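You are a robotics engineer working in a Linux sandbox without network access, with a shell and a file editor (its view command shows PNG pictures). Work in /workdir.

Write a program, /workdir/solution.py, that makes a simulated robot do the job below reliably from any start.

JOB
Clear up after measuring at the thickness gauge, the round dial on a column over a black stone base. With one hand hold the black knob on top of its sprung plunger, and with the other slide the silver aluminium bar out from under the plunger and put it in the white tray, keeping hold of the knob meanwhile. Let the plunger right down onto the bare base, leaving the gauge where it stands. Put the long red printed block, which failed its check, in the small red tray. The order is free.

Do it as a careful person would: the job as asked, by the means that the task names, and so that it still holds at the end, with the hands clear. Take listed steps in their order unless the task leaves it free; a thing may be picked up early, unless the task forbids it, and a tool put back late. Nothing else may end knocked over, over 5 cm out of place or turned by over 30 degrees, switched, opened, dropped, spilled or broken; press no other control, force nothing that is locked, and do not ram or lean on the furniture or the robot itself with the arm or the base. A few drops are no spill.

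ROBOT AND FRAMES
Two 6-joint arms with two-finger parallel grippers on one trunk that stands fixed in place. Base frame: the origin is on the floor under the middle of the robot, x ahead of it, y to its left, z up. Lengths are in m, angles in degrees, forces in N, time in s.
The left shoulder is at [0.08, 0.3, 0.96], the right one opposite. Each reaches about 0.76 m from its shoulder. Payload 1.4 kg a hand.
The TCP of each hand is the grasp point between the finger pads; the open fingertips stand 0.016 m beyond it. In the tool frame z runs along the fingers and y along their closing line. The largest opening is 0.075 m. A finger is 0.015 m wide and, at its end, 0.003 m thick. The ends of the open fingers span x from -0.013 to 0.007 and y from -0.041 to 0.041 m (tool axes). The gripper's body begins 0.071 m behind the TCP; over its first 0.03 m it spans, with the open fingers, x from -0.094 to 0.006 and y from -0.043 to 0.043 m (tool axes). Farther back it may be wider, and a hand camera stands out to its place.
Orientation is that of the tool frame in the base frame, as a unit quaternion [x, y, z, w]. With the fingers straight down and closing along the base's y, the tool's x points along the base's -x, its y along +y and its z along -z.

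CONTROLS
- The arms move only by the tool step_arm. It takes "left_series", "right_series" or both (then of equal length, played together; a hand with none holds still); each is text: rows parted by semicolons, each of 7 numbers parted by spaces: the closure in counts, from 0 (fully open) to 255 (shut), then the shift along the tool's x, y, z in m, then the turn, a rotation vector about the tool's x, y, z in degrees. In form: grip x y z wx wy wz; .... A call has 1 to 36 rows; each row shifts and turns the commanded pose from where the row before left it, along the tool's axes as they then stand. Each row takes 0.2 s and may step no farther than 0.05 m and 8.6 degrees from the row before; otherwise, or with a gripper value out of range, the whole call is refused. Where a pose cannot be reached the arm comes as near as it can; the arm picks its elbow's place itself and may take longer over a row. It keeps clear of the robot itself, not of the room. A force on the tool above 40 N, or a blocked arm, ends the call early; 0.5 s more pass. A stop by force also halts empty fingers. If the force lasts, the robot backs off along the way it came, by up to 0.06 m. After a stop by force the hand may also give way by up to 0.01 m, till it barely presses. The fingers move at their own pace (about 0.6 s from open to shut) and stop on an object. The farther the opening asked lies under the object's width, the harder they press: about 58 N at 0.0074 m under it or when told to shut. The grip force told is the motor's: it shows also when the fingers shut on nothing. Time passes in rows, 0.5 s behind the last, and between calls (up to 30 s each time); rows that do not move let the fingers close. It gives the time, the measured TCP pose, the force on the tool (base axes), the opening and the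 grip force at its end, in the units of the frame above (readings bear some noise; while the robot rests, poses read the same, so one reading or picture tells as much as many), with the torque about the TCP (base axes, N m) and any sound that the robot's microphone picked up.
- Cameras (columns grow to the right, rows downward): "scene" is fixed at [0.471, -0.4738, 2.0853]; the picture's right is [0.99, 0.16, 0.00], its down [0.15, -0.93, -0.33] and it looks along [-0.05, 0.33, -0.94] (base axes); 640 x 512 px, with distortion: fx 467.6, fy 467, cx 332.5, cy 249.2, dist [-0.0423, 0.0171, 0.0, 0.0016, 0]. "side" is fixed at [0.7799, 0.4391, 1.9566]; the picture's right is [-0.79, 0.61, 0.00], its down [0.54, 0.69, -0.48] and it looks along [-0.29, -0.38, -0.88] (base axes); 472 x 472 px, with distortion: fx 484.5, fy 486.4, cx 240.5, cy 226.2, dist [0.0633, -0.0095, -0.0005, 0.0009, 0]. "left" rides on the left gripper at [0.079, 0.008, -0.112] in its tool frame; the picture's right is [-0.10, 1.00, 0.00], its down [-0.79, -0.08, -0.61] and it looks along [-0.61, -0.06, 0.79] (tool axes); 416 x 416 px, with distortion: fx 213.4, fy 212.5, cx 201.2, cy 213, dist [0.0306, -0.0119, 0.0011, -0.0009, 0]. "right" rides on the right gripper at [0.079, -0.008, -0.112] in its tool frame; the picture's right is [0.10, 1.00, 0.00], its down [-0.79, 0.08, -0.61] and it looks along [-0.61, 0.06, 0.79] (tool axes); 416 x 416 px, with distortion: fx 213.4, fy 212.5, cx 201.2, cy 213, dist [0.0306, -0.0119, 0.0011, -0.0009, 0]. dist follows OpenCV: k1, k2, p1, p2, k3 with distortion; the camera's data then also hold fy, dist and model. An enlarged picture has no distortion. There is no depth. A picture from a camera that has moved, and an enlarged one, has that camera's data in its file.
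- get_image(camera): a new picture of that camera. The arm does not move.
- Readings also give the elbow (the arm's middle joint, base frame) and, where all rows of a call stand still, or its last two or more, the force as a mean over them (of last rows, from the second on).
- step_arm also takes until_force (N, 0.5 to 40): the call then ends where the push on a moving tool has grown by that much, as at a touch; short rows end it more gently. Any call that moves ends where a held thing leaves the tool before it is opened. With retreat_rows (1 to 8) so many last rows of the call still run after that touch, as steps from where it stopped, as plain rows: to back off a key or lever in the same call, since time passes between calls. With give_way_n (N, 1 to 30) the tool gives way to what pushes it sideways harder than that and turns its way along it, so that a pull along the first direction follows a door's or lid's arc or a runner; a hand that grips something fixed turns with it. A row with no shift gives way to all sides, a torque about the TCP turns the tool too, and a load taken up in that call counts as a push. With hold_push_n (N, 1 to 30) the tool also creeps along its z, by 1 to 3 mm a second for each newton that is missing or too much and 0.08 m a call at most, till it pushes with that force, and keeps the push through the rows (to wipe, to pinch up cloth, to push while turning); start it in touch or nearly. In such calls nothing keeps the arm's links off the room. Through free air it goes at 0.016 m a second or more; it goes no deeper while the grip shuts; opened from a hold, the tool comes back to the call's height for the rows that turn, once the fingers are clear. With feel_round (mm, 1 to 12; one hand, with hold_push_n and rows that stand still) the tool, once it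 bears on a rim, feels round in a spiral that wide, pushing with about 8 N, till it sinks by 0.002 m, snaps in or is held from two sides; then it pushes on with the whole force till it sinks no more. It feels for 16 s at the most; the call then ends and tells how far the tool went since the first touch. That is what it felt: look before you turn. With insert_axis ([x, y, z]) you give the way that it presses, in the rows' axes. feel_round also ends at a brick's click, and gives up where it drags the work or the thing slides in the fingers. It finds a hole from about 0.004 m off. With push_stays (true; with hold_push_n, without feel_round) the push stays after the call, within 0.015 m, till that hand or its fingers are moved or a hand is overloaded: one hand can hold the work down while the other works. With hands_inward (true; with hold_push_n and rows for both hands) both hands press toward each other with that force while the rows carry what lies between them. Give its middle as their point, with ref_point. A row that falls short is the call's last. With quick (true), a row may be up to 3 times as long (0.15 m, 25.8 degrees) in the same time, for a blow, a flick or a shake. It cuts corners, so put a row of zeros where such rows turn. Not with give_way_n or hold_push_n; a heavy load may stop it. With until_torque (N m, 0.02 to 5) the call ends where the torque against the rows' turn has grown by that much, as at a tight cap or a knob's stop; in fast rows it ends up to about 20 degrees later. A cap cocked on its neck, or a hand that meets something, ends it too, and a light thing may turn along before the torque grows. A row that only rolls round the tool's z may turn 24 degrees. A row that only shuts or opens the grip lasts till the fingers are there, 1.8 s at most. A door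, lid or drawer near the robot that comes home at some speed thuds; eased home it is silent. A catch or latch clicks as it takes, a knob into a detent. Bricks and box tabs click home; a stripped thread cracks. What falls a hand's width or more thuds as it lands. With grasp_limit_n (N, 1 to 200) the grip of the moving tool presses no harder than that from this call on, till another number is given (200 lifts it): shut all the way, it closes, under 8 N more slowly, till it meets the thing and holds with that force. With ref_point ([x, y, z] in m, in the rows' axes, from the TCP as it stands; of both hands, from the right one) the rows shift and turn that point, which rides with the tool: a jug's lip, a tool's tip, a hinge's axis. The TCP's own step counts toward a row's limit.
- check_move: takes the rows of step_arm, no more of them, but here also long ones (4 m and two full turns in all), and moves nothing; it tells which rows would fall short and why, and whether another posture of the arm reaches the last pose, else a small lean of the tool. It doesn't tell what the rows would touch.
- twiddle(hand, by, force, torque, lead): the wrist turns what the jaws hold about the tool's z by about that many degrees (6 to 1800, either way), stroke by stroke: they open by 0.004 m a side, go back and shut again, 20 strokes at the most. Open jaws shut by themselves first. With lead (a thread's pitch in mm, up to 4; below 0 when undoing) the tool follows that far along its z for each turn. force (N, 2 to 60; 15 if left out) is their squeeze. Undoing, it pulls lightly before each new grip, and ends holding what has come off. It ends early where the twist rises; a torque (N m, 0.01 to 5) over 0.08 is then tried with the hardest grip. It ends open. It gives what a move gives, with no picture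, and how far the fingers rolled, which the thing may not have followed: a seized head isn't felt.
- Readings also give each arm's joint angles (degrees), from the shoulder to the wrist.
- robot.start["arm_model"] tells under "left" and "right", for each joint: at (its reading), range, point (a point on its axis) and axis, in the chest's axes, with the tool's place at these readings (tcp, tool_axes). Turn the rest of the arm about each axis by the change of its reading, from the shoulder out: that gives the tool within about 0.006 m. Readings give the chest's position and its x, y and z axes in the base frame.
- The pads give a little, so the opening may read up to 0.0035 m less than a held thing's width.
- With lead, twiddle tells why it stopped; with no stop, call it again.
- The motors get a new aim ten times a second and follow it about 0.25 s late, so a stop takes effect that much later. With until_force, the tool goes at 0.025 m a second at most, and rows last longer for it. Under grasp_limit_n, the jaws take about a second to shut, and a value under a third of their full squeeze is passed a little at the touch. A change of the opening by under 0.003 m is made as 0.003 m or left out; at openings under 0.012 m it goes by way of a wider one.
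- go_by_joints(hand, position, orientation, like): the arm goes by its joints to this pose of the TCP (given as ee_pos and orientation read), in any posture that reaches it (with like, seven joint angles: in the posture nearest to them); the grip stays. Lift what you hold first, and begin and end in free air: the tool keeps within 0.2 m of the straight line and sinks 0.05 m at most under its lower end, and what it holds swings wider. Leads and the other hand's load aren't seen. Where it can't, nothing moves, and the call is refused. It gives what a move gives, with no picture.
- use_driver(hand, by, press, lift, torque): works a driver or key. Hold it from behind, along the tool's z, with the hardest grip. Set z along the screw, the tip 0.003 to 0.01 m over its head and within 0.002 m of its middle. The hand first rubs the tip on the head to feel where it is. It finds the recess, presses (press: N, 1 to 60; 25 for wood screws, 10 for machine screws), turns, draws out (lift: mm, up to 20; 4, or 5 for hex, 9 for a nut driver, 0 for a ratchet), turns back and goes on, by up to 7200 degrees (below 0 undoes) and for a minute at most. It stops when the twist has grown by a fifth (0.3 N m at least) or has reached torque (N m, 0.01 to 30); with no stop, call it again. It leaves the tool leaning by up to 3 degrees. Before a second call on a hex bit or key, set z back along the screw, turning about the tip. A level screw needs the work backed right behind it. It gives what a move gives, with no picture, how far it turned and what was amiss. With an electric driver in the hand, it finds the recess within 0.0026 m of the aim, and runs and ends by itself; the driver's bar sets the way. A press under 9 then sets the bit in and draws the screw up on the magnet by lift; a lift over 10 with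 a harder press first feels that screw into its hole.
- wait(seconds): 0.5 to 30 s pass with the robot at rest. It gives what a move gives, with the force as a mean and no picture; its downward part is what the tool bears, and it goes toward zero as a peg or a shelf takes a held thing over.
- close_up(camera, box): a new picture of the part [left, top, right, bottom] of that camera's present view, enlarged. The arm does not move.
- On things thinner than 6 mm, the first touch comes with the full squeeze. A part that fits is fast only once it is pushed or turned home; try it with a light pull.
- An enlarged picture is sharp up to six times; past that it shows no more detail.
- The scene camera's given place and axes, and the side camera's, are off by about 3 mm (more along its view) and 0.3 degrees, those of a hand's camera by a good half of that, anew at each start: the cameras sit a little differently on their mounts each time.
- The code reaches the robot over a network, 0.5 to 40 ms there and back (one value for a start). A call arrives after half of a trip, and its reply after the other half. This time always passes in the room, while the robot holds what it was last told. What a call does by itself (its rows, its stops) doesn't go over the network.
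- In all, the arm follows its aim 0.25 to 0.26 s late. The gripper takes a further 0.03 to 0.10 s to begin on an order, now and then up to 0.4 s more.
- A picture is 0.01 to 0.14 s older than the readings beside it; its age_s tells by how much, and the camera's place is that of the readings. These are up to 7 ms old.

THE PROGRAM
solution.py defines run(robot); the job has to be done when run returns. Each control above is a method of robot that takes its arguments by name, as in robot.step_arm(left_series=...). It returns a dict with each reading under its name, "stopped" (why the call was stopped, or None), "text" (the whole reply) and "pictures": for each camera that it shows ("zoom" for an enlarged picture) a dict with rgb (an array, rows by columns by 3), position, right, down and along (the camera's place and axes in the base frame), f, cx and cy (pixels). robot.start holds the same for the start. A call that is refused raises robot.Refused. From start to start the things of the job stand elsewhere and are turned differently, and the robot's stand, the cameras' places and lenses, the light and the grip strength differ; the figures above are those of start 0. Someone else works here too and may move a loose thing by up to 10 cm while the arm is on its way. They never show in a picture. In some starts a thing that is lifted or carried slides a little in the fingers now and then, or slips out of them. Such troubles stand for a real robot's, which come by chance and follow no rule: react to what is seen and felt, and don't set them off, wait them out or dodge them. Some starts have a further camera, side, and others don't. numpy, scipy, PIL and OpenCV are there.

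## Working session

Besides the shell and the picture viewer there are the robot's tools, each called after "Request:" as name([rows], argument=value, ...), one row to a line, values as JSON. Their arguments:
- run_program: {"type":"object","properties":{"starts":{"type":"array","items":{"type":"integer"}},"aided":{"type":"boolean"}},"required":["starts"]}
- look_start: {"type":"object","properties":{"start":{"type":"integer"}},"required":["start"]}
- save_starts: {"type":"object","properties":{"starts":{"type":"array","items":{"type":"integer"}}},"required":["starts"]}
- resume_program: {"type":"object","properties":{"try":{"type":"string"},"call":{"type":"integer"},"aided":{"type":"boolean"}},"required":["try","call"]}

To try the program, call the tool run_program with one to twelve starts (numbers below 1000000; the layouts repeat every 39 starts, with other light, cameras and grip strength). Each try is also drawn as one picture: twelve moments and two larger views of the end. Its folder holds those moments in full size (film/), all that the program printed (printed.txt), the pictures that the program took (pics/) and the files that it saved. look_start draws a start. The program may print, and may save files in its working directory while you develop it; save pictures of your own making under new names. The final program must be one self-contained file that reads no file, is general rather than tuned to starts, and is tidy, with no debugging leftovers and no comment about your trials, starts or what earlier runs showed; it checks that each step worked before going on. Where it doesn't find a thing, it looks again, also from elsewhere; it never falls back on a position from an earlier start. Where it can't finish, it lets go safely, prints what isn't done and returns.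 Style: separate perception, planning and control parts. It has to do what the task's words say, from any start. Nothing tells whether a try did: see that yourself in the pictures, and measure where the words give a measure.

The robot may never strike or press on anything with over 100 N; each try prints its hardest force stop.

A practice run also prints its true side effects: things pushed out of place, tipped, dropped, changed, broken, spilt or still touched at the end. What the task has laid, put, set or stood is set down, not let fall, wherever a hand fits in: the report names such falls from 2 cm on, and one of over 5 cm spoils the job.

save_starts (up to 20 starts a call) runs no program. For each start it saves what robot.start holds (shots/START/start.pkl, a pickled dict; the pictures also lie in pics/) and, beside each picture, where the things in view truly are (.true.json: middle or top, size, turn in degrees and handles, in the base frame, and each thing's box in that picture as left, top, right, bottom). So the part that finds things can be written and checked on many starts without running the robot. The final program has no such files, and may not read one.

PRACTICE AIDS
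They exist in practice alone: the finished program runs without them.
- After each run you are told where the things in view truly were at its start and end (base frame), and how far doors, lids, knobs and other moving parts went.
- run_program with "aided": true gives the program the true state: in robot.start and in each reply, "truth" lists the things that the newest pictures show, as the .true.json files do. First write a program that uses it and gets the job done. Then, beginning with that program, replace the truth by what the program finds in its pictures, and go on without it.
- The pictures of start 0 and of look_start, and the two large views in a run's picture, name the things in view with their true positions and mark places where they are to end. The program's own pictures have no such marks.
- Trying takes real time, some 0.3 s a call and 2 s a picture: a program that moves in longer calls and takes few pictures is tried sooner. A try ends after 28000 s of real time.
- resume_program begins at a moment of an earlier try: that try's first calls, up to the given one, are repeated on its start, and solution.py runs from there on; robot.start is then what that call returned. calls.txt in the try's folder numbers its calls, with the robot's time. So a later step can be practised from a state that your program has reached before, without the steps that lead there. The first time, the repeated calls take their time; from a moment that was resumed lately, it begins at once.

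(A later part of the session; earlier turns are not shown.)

View /workdir/runs/066_start865/film.png

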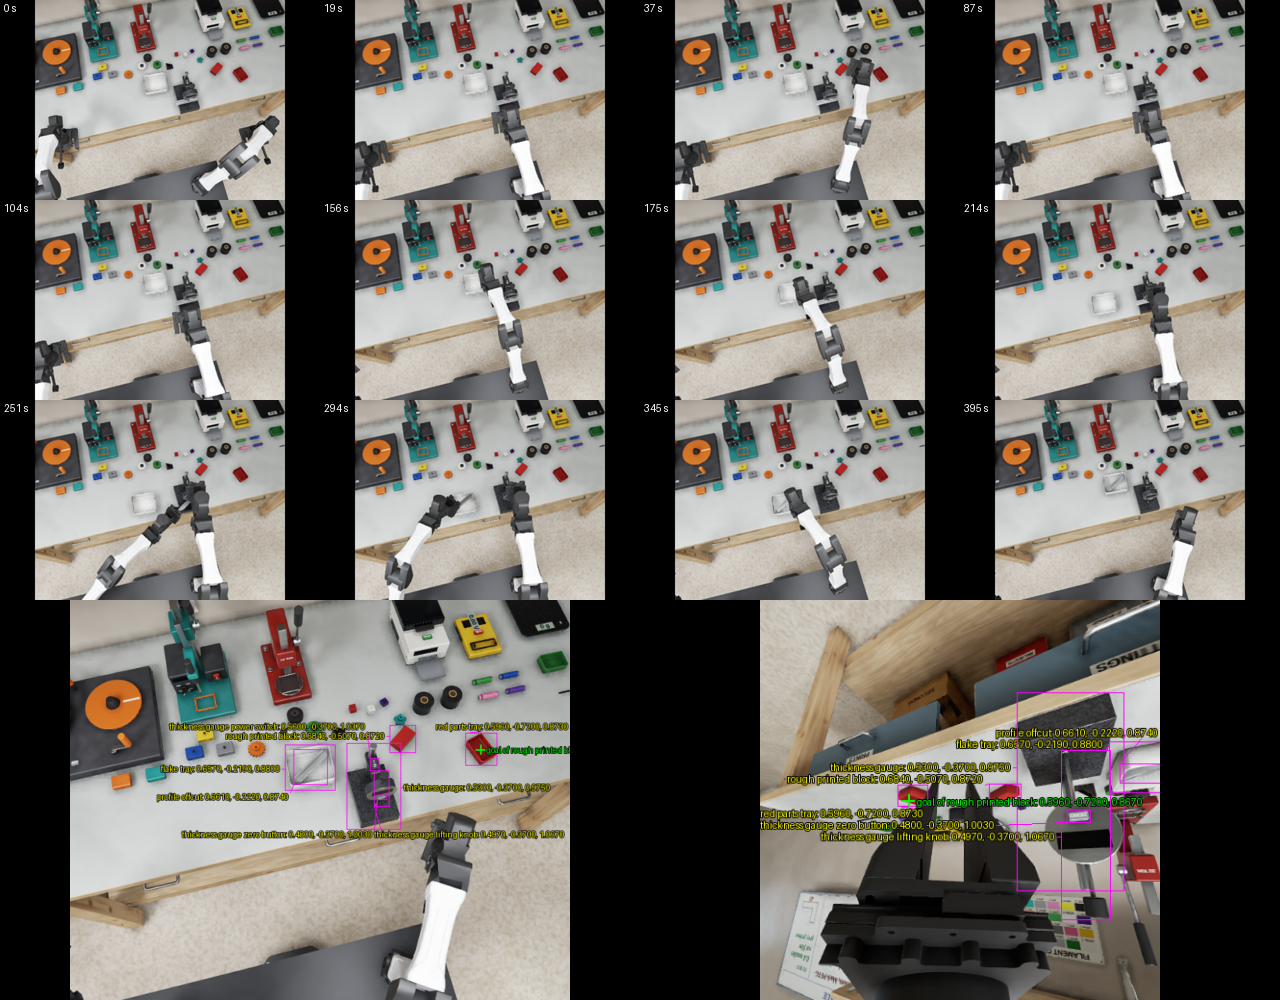

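```bash
cd /workdir/dev; cat dbg.py; cat src/15_arm.py; cat src/40_paths.py; ls *.py | tr '\n' ' '
```

```text
import sys,json,glob,pickle,time,os
import numpy as np,cv2
np.set_printoptions(precision=4,suppress=True,linewidth=170)
def source(upto='99'):
    return ''.join(open(f).read() for f in sorted(glob.glob('/workdir/dev/src/*.py')) if os.path.basename(f)[:2]<=upto)
exec(compile(source(),'solution_src','exec'),globals())
def loadpic(f):
    f=f.rsplit('.',1)[0] if f.endswith(('.png','.json')) else f
    d=json.load(open(f+'.json'));d['rgb']=cv2.imread(f+'.png')[:,:,::-1].copy();return Picture(d)
def draw(pic,things,blockers=(),scale=2,im=None,col=(0,255,0)):
    if im is None:
        im=pic.rgb[:,:,::-1].copy();im[pic.covered>0]=(im[pic.covered>0]*0.7+np.array([70,30,0])).astype(np.uint8)
        im=cv2.resize(im,None,fx=scale,fy=scale,interpolation=cv2.INTER_CUBIC)
    if things:
        uv=Fit(pic,things,[],blockers).linearised(np.zeros(0),4)[0]
        for u,v in (uv+0.5)*scale-0.5: cv2.circle(im,(int(round(u*16)),int(round(v*16))),int(8*scale),col,-1,cv2.LINE_AA,4)
    return im
def grid(ims,cols,out,size=None):
    if size: ims=[cv2.resize(i,None,fx=size/max(i.shape[:2]),fy=size/max(i.shape[:2]),interpolation=cv2.INTER_AREA) for i in ims]
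    h=max(i.shape[0] for i in ims);w=max(i.shape[1] for i in ims)
    ims=[np.pad(i,((0,h-i.shape[0]),(0,w-i.shape[1]),(0,0))) for i in ims]
    while len(ims)%cols: ims.append(np.zeros_like(ims[0]))
    cv2.imwrite(out,np.vstack([np.hstack(ims[i:i+cols]) for i in range(0,len(ims),cols)]))
def shot_truth(s):
    T={}
    for f in glob.glob(f'/workdir/shots/{s%39}/pics/*.true.json'):
        for t in json.load(open(f))['things']: T[t['name']]=t
    return T
def true_things(T):
    b=T['profile offcut'];k=T['thickness gauge lifting knob'];yaw=b['yaw']+90
    g=np.array(k['centre'])-turn(Z,yaw)@[PLUNGER_X,0,0] if 'thickness gauge' not in T else T['thickness gauge']['centre']
    G=standing(g[0],g[1],yaw)
    o={'gauge':GAUGE.at(G),'plunger':PLUNGER.at(G@pose(place=(PLUNGER_X,0,STONE+k['now']))),'bar':BAR.at(standing(*b['centre'][:2],b['yaw'],b['foot_top_z'][0]))}
    for n,th,dy in(('flake tray',WHITE_TRAY,90),('rough printed block',BLOCK,90),('red parts tray',RED_TRAY,0)):
        o[th.name]=th.at(standing(*T[n]['centre'][:2],T[n]['yaw']+dy))
    return o
KINDS={k.name:k for k in(GAUGE,PLUNGER,BAR,BLOCK,WHITE_TRAY,RED_TRAY,FINGERS)}
def runlog(n):
    d=sorted(glob.glob('/workdir/runs/'+n+'*'))[-1];return pickle.load(open(d+'/log.pkl','rb'))
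def fitpic(e):
    p=Picture(dict(rgb=cv2.imdecode(e['rgb'],1),position=e['eye'],right=e['axes'][0],down=e['axes'][1],along=e['axes'][2],f=e['f'],cx=e['centre'][0]+.5,cy=e['centre'][1]+.5));p.covered=cv2.imdecode(e['cov'],0);return p
th_=lambda l:[KINDS[n].at(T) for n,T in l]
def gam(im,g=0.6): return (255*(im/255.)**g).astype(np.uint8)
TN={'gauge':'thickness gauge','plunger':'thickness gauge lifting knob','bar':'profile offcut','white tray':'flake tray','block':'rough printed block','red tray':'red parts tray'}
def tru(e,name):
    for t in e['truth'] or []:
        if t['name']==TN[name]: return t
def refit(e,sub={}):
    g=lambda l:[sub.get(n,KINDS.get(n)).at(T) for n,T in l]
    return Fit(fitpic(e),g(e['start']),[Freedoms(*f) for f in e['fr']],g(e['bl'])).solved()
# ======================================================================================
# Geometry: the arms
# ======================================================================================

JOINT_LOW = np.array([-148, -88, 15, -88, 2, -118.0])          # the elbow's: just short of straight
JOINT_HIGH = np.array([173, 118, 175, 88, 178, 118.0])
UPPER_ARM, FOREARM, WRIST = np.array([0, 0, 0.264]), np.array([0.245, 0, 0.06]), np.array([0.074, 0, 0])
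SHOULDER_OFFSET = 0.02
WRIST_TO_TCP = np.array([0.044, 0, 0.1663])
LEVEL_TOOL = np.array([[0, 0, 1.0], [0, 1, 0], [-1, 0, 0]])    # fingers ahead, camera below
OPEN = 0.075
PAD = np.array([-0.002, 0, 0.008])                             # middle of the fingers' ends

# A finger's outline in the tool frame: x, z and its thickness there.
FINGER = 0.001 * np.array([(-9, 16, 3), (6, 16, 3), (7, 0, 5.5), (8, -10, 8), (9, -25, 15), (12, -42, 18),
                           (10, -70, 20), (-40, -70, 20), (-90, -70, 12), (-88, -55, 10), (-64, -45, 9),
                           (-44, -31, 7), (-31, -18, 5), (-16, 6, 4)])
# The rest of the hand as spheres in the tool frame: x, y, z and radius.
PALM = 0.001 * np.array([(x, y, -82, 12) for x in (-83, -50, -17) for y in (-40, -14, 14, 40)]
                        + [(-44, 0, z, 32) for z in (-112, -138, -166)] + [(-86, 0, -105, 17)])
CAMERA_STALK = 0.001 * np.array([(x, 0, -123, 12) for x in (0, 20, 40, 60)]
                                + [(90, y, -123, 16) for y in (-9, 9)])
# The open fingers as a hand's camera sees them.
SILHOUETTE = 0.001 * np.array([(4.9, 52, -25.6), (5.6, 45, -10.5), (5.7, 40.1, 15.8), (5.3, 37.7, 15.6),
                               (-5, 37.6, 15.6), (-15.9, 37.8, 4.4), (-32.7, 38.4, -18.1)])
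FINGERS = Thing("fingers", "black", (0, 0, 0), [Wire(SILHOUETTE * (1, side, 1)) for side in (-1, 1)])


def tool_rotation(heading, pitch, roll=0.0):
    """Fingers pointing along a compass heading, pitched down from the level, and rolled."""
    return turn(Z, heading) @ turn(Y, pitch) @ turn(X, roll) @ LEVEL_TOOL


def heading_and_pitch(T):
    """Of a tool whose fingers close along a level line."""
    ahead = np.cross(T[:3, 1], Z)
    return np.degrees([np.arctan2(ahead[1], ahead[0]), np.arctan2(-T[2, 2], T[:3, 2] @ ahead)])


def backed(T, distance):
    """A pose of such a tool moved level, against its heading."""
    return shifted(T, distance * np.cross(Z, T[:3, 1]))


def finger_points(outline, opening, side):
    """The inner and outer face of one finger in the tool frame."""
    x, z, thickness = outline.T
    return np.vstack([np.stack([x, side * (opening / 2 + out * thickness), z], 1) for out in (0, 1)])


def as_spheres(points):
    return np.pad(points, ((0, 0), (0, 1)))


def hand_spheres(opening, spacing=0.009, padding=0.0):
    """The hand in the tool frame; the padding goes round all of it but the fingers."""
    rim = np.vstack([np.linspace(a, b, int(np.hypot(*(b - a)[:2]) / spacing) + 1, endpoint=False)
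                     for a, b in zip(FINGER, np.roll(FINGER, -1, 0))])
    fingers = np.vstack([finger_points(rim, opening, side) for side in (-1, 1)])
    return np.vstack([as_spheres(fingers), np.vstack([PALM, CAMERA_STALK]) + (0, 0, 0, padding)])


def carried(T, spheres):
    return np.hstack([apply(T, spheres[:, :3]), spheres[:, 3:]])


class Arm:
    """Kinematics of one arm; joint angles are the six moving ones as read, in degrees. Its
    errors are the six joints' offsets, a shift of the whole arm and a turn of the tool."""

    def __init__(self, side, errors=np.zeros(12)):
        self.side, self.errors = side, errors
        self.mirror = -1 if side == "left" else 1
        self.root = np.array([0.06, -0.3 * self.mirror, 0.96]) + errors[6:9]
        self.skew = turn(errors[9:], 1)

    def links(self, q):
        """Shoulder, elbow, the wrist's two joints, the wrist motor's axis, and the tool's pose."""
        q = q + self.errors[:6]
        R = turn(Z, self.mirror * q[0])
        shoulder = self.root + SHOULDER_OFFSET * R[:, 0]
        elbow = shoulder + R @ turn(Y, q[1]) @ UPPER_ARM
        bend = elbow + R @ turn(Y, q[1] + q[2] - 90) @ FOREARM
        R = R @ turn(Y, q[1] + q[2] + q[3] - 90)
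        wrist = bend + R @ WRIST
        tool = R @ turn(Z, self.mirror * (90 - q[4])) @ turn(X, self.mirror * q[5]) @ LEVEL_TOOL
        return shoulder, elbow, bend, wrist, R[:, 2], pose(tool @ self.skew, wrist + tool @ WRIST_TO_TCP)

    def tool(self, q):
        return self.links(q)[-1]

    def joints(self, T):
        """The joint angles for a pose of the tool; where the arm is too short, the elbow's is out of range."""
        tool = T[:3, :3] @ self.skew.T
        wrist = T[:3, 3] - tool @ WRIST_TO_TCP - self.root
        heading = np.degrees(np.arctan2(wrist[1], wrist[0]))
        N = turn(Z, -heading) @ tool @ LEVEL_TOOL.T
        pitch, swing = np.arctan2(-N[2, 0], N[0, 0]), np.arcsin(np.clip(N[1, 0], -1, 1))
        out = np.hypot(*wrist[:2]) - SHOULDER_OFFSET - WRIST[0] * np.cos(pitch)
        up = wrist[2] + WRIST[0] * np.sin(pitch)
        a, b = np.linalg.norm(UPPER_ARM), np.linalg.norm(FOREARM)
        cosine = (out * out + up * up - a * a - b * b) / (2 * a * b)
        fold = np.arccos(np.clip(cosine, -1, 1)) - max(cosine - 1, 0)
        lean = np.arctan2(out, up) - np.arctan2(b * np.sin(fold), a + b * np.cos(fold))
        elbow = fold + np.arctan2(FOREARM[2], FOREARM[0])
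        q = np.degrees([0, lean, elbow, pitch - lean - elbow + np.pi / 2, np.pi / 2 - self.mirror * swing,
                        self.mirror * np.arctan2(-N[1, 2], N[1, 1])])
        q[0] = self.mirror * heading
        return q - self.errors[:6]

    def link_angles(self, q):
        """The angles at which the links truly stand while the motors read q."""
        return Arm(self.side).joints(self.tool(q))

    def nudged(self, q, goal, weights, steps):
        """Joint angles near q that bring the tool closer to a goal. The weights rate what it
        misses the goal by, the steps are changes of the joints that count as much."""
        def miss(angles):
            return weights @ np.concatenate(difference(self.tool(angles), goal))

        now = miss(q)
        slopes = np.array([(now - miss(q + 0.1 * step)) / 0.1 for step in np.diag(steps)]).T
        return q + steps * np.linalg.solve(slopes.T @ slopes + np.eye(6), slopes.T @ now)

    def heading_to(self, point):
        return np.degrees(np.arctan2(*(point - self.root)[1::-1]))

    def link_spheres(self, q):
        """Spheres round the arm from the shoulder to the wrist."""
        shoulder, elbow, bend, wrist, motor, _ = self.links(q)
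        centres = np.vstack([np.linspace(shoulder, elbow, 6), np.linspace(elbow, bend, 7)[1:],
                             (bend + wrist) / 2, wrist + 0.056 * motor])
        return np.hstack([centres, np.array([[0.045] * 4 + [0.055] * 4 + [0.042] * 4 + [0.042, 0.04]]).T])

    def spheres(self, q, hand):
        """Spheres round the whole arm; hand holds those of the hand, in the tool frame."""
        return np.vstack([carried(self.tool(q), hand), self.link_spheres(q)])


def joint_room(q):
    """Degrees left to the nearest end of a joint's range."""
    return -np.inf if q is None else min((q - JOINT_LOW).min(), (JOINT_HIGH - q).min())


# ======================================================================================
# Planning: free space and paths
# ======================================================================================

REST = np.array([0, -15, 110, 55, 90, 0.0])
LEAST_REACH = 0.24                 # of the TCP from the shoulder, where the hand is level with the robot's chest
LINK_MARGIN = 0.012                # by which the links, which no camera watches, may be nearer to a thing than thought
# In the frame of the bench's front edge: the bench, and the room behind the strip that is worked
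# on, which is left to small parts and to machines.
WORK_STRIP = 0.29
FURNITURE = Thing("furniture", None, (3, 3, 0), [Box((0, 1), (-1.2, 1.2), (-BENCH, 0))])
BACK_OF_BENCH = Thing("back of the bench", None, (3, 3, 0), [
    Box((WORK_STRIP, 1), (-1.2, 1.2), (0, 0.045)), Box((0.4, 1), (-1.2, 1.2), (0, 0.5))])


class Space:
    """What an arm has to keep clear of: the bench, things, and the other arm. The pose of the
    bench's front edge may still be unknown."""

    def __init__(self, things, bench, other=None):
        self.things, self.bench = things, bench
        self.fixed = [] if bench is None else [FURNITURE.at(bench), BACK_OF_BENCH.at(bench)]
        self.other = None if other is None else other[other[:, 3] > 0]

    def including(self, thing):
        return Space(self.things + [thing], self.bench, self.other)

    def raised(self, height):
        """The same, with the things also standing higher up."""
        higher = [thing.at(shifted(thing.pose, height * Z)) for thing in self.things]
        return Space(self.things + higher, self.bench, self.other)

    def gaps(self, spheres, margin=0.0):
        """How far each sphere is from anything; from the things on the bench, less a margin."""
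        centres, radii = spheres[:, :3], spheres[:, 3]
        gaps = np.min([thing.distance(centres) for thing in self.fixed] or [centres[:, 2] - BENCH], axis=0)
        for thing in self.things:
            near = np.linalg.norm(centres - thing.middle, axis=1) < np.linalg.norm(thing.size) / 2 + 0.1
            if near.any():
                gaps[near] = np.minimum(gaps[near], thing.distance(centres[near]) - margin)
        if self.other is not None:
            spans = np.linalg.norm(centres[:, None] - self.other[:, :3], axis=2) - self.other[:, 3]
            gaps = np.minimum(gaps, spans.min(1))
        return gaps - radii

    def link_gap(self, links):
        return self.gaps(links[3:], LINK_MARGIN).min()

    def clearance(self, arm, q, hand):
        """The least distance of the arm from anything, its own upper links included."""
        own, links = np.split(arm.spheres(q, hand), [len(hand)])
        spans = np.linalg.norm(own[:, None, :3] - links[:11, :3], axis=2) - links[:11, 3] - own[:, 3:]
        return min(self.gaps(own).min(), self.link_gap(links), spans.min() + 0.03)


def at_rest(swing):
    """The arm drawn back, with its first joint at this angle."""
    return REST + (swing, 0, 0, 0, 0, 0)


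def passable(arm, ends, hand, space, margin):
    """A test for the postures on a way: they keep the margin, or less where they are near an
    end that itself lies closer to things."""
    gaps = [(arm.tool(q), space.clearance(arm, q, hand)) for q in ends]

    def allowed(q):
        if joint_room(q) < min(1.5, *map(joint_room, ends)):
            return False
        T = arm.tool(q)
        least = min(margin, *(0.7 * gap - 0.001 + 0.12 * apart(T, end)[0] for end, gap in gaps))
        return space.clearance(arm, q, hand) >= least

    return allowed


def find_path(arm, start, goal, hand, space, margin):
    """Corner points of a free path in joint space, or None."""
    allowed = passable(arm, (start, goal), hand, space, margin)

    def free(a, b):
        count = int(np.abs((b - a) * (1, 1, 1, 0.6, 0.5, 0.3)).max() / 1.5) + 2
        shares = np.linspace(0, 1, count + 1)[1:-1]
        return all(allowed(a + (b - a) * share) for share in shares[np.argsort(np.abs(shares - 0.5))])

    def length(*corners):
        return sum(np.linalg.norm((b - a) * (1, 1, 1, 0.5, 0.4, 0.25)) for a, b in zip(corners, corners[1:]))

    if free(start, goal):
        return [start, goal]
    random = np.random.default_rng(0)
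    vias = [REST]
    for _ in range(400):
        share = np.clip(random.uniform(-0.3, 1.3), 0, 1)
        scatter = random.standard_normal(6) * (15, 20, 20, 20, 15, 15) * random.random()
        vias.append(np.clip(start + (goal - start) * share + scatter, JOINT_LOW + 4, JOINT_HIGH - 4))
    first, last = [], []
    for via in sorted(filter(allowed, vias), key=lambda via: length(start, via, goal))[:120]:
        onward, back = free(via, goal), free(start, via)
        if onward and back:
            return [start, via, goal]
        first += [via] * back
        last += [via] * onward
    for a, b in sorted(itertools.product(first, last), key=lambda pair: length(start, *pair, goal))[:80]:
        if free(a, b):
            return [start, a, b, goal]
    return None


def any_path(arm, start, goal, hand, space):
    """A free path, if need be a narrow one or one on which the arm is first drawn back; or None."""
    for stops in ((start, goal), (start, at_rest(start[0]), at_rest(goal[0]), goal)):
        legs = [find_path(arm, a, b, hand, space, 0.03) or find_path(arm, a, b, hand, space, 0.012)
                for a, b in zip(stops, stops[1:])]
        if all(legs):
            return [start] + [q for leg in legs for q in leg[1:]]
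    return None


def low_path(arm, start, goal, hand, space, margin=0.012):
    """A path on which the TCP goes straight, arching no higher than it has to, or None."""
    allowed = passable(arm, (start, goal), hand, space, margin)
    a, b = arm.tool(start)[:3, 3], arm.tool(goal)[:3, 3]
    shares = np.linspace(0, 1, int(np.abs(goal - start).max() / 2) + 8)[1:-1]
    for arch in (0, 0.01, 0.02, 0.035, 0.06):
        path = [arm.joints(pose(arm.tool(start + (goal - start) * share)[:3, :3],
                                a + (b - a) * share + arch * np.sin(np.pi * share) ** 0.6 * Z)) for share in shares]
        if all(map(allowed, path)):
            return [start, *path, goal]
    return None


def level_path(arm, start, goal, hand, space):
    """A path on which the tool keeps its slant: aside, in toward the shoulder, round, and likewise
    out again; or None. As a load may sag, it does not pass low over things; if it has to, it keeps
    as far in as the robot's body allows."""
    def leg(q, other, reach, allowed):
        for swing in np.sign(q[0] - other[0]) * np.arange(0, 21, 4):
            aside = q + (swing, -2, 0, 2, 0, 0)
            T = arm.tool(aside)
            out = (T[:3, 3] - arm.root) * (1, 1, 0)
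            inward = straight_path(arm, aside, shifted(T, min(reach / np.linalg.norm(out) - 1, 0) * out + 0.03 * Z), 24)
            path = inward and [*np.linspace(q, aside, 12, endpoint=False), *inward]
            if path and all(map(allowed, path)):
                return path
        return None

    inmost_first = np.linspace(LEAST_REACH, 0.42, 10)
    for room, reaches in ((space.raised(0.04), inmost_first[::-1]), (space, inmost_first)):
        allowed = passable(arm, (start, goal), hand, room, 0.025)
        for reach in reaches:
            first, last = leg(start, goal, reach, allowed), leg(goal, start, reach, allowed)
            if first and last and all(map(allowed, np.linspace(first[-1], last[-1], 40))):
                return first + last[::-1]
    return None


def straight_path(arm, start, goal, steps=8):
    """A path on which the tool goes straight to a pose, or None."""
    first = arm.tool(start)
    path = [arm.joints(between(first, goal, share)) for share in np.linspace(0, 1, steps + 1)[1:]]
    return [start, *path] if min(map(joint_room, path)) > min(0, joint_room(start) - 1) else None


def way_out(arm, start, hand, space):
    """A short path that leads from among the things, upward if nothing is in the way."""
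    T = arm.tool(start)
    back = np.cross(Z, T[:3, 1])

    def room(path):
        return sum(min(space.clearance(arm, q, hand), 0.015) for q in path)

    shifts = (0.035 * Z, 0.035 * Z + 0.012 * back, -0.05 * T[:3, 2], 0.05 * back + 0.005 * Z)
    paths = [straight_path(arm, start, shifted(T, shift)) for shift in shifts]
    swings = ((0, -4, 0, 0, 0, 0), (-5, -1, 0, 0, 0, 0), (5, -1, 0, 0, 0, 0), (0, -11, 17, -6, 0, 0))
    paths += [list(np.linspace(start, start + swing, 9)) for swing in swings]
    return max(filter(None, paths), key=room)


def eased(arm, path, pace):
    """Postures along a path, at most pace (m) apart at the tool, starting and ending softly."""
    fine = np.vstack([np.linspace(a, b, int(np.abs(b - a).max() / 3) + 1, endpoint=False)
                      for a, b in zip(path, path[1:])] + [path[-1]])
    poses = [arm.tool(q) for q in fine]
    spans = np.array(list(itertools.starmap(apart, zip(poses, poses[1:])))) / (pace, 170 * pace)
    spans = np.maximum(spans.max(1), np.abs(np.diff(fine, axis=0)).max(1) / (250 * pace))
    effort = np.concatenate([[0], np.cumsum(spans + 1e-6)])
    for count in itertools.count(1):
        speed = np.minimum(np.minimum(np.arange(count) + 1, count - np.arange(count)) / 3, 1)
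        if speed.sum() >= effort[-1]:
            marks = np.cumsum(speed) / speed.sum() * effort[-1]
            return np.array([np.interp(marks, effort, angles) for angles in fine.T]).T


a3.py a4.py base.py blind.py cal1.py cal2.py cal3.py cal4.py d1.py d2.py dbg.py e1.py e2.py e20.py e21.py e3.py e4.py e5.py e6.py e7.py e8.py ed.py edge.py em.py f1.py f2.py f3.py f4.py final_v17.py final_v18.py final_v20.py final_v21.py final_v22.py final_v23.py fl.py fl2.py fv.py g1.py gb.py hooks.py hp.py ih.py ih2.py inject.py inject_droop.py inject_drop.py inject_low.py inject_moved.py inject_short.py kin0.py lay.py mont.py only_block.py p1.py p2.py p3.py q1.py q10.py q11.py q12.py q13.py q14.py q15.py q16.py q2.py q3.py q4.py q5.py q6.py q7.py q8.py q9.py r1.py r2.py resume.py show.py t1.py tri.py v1.py v2.py v3.py v4.py v5.py v6.py v7.py x1.py x2.py zm.py 
```

```bash
cd /workdir; ls dev dev/src; cmp solution.py dev/final_v23.py && echo same; cat runs/066_start865/printed.txt | tail -30; wc -l dev/src/*.py
```

```text
dev:
a3.py
a4.py
base.py
blind.py
cal1.py
cal2.py
cal3.py
cal4.py
d1.py
d2.py
dbg.py
e1.py
e2.py
e20.py
e21.py
e3.py
e4.py
e5.py
e6.py
e7.py
e8.py
ed.py
edge.py
em.py
f1.py
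f2.py
f3.py
f4.py
final_v17.py
final_v18.py
final_v20.py
final_v21.py
final_v22.py
final_v23.py
fl.py
fl2.py
fv.py
g1.py
gb.py
herr.pkl
hooks.py
hp.py
ih.py
ih2.py
inject.py
inject_droop.py
inject_drop.py
inject_low.py
inject_moved.py
inject_short.py
kin0.py
lay.py
mk.sh
mont.py
o1
o2
only_block.py
p1.py
p2.py
p3.py
q1.py
q10.py
q11.py
q12.py
q13.py
q14.py
q15.py
q16.py
q2.py
q3.py
q4.py
q5.py
q6.py
q7.py
q8.py
q9.py
r1.py
r2.py
resume.py
show.py
src
src_v10
src_v11
src_v12
src_v13
src_v14
src_v15
src_v16
src_v17
src_v18
src_v19
src_v20
src_v21
src_v22
src_v23
t1.py
tri.py
v1.py
v2.py
v3.py
v4.py
v5.py
v6.py
v7.py
x1.py
x2.py
zm.py

dev/src:
10_geometry.py
15_arm.py
20_picture.py
25_search.py
30_eyes.py
40_paths.py
45_plans.py
50_control.py
60_job.py
same
Not done: putting the block in the red tray, because the block is out of reach.
   381 dev/src/10_geometry.py
   144 dev/src/15_arm.py
   236 dev/src/20_picture.py
   135 dev/src/25_search.py
   334 dev/src/30_eyes.py
   193 dev/src/40_paths.py
   450 dev/src/45_plans.py
   190 dev/src/50_control.py
   731 dev/src/60_job.py
  2794 total
```

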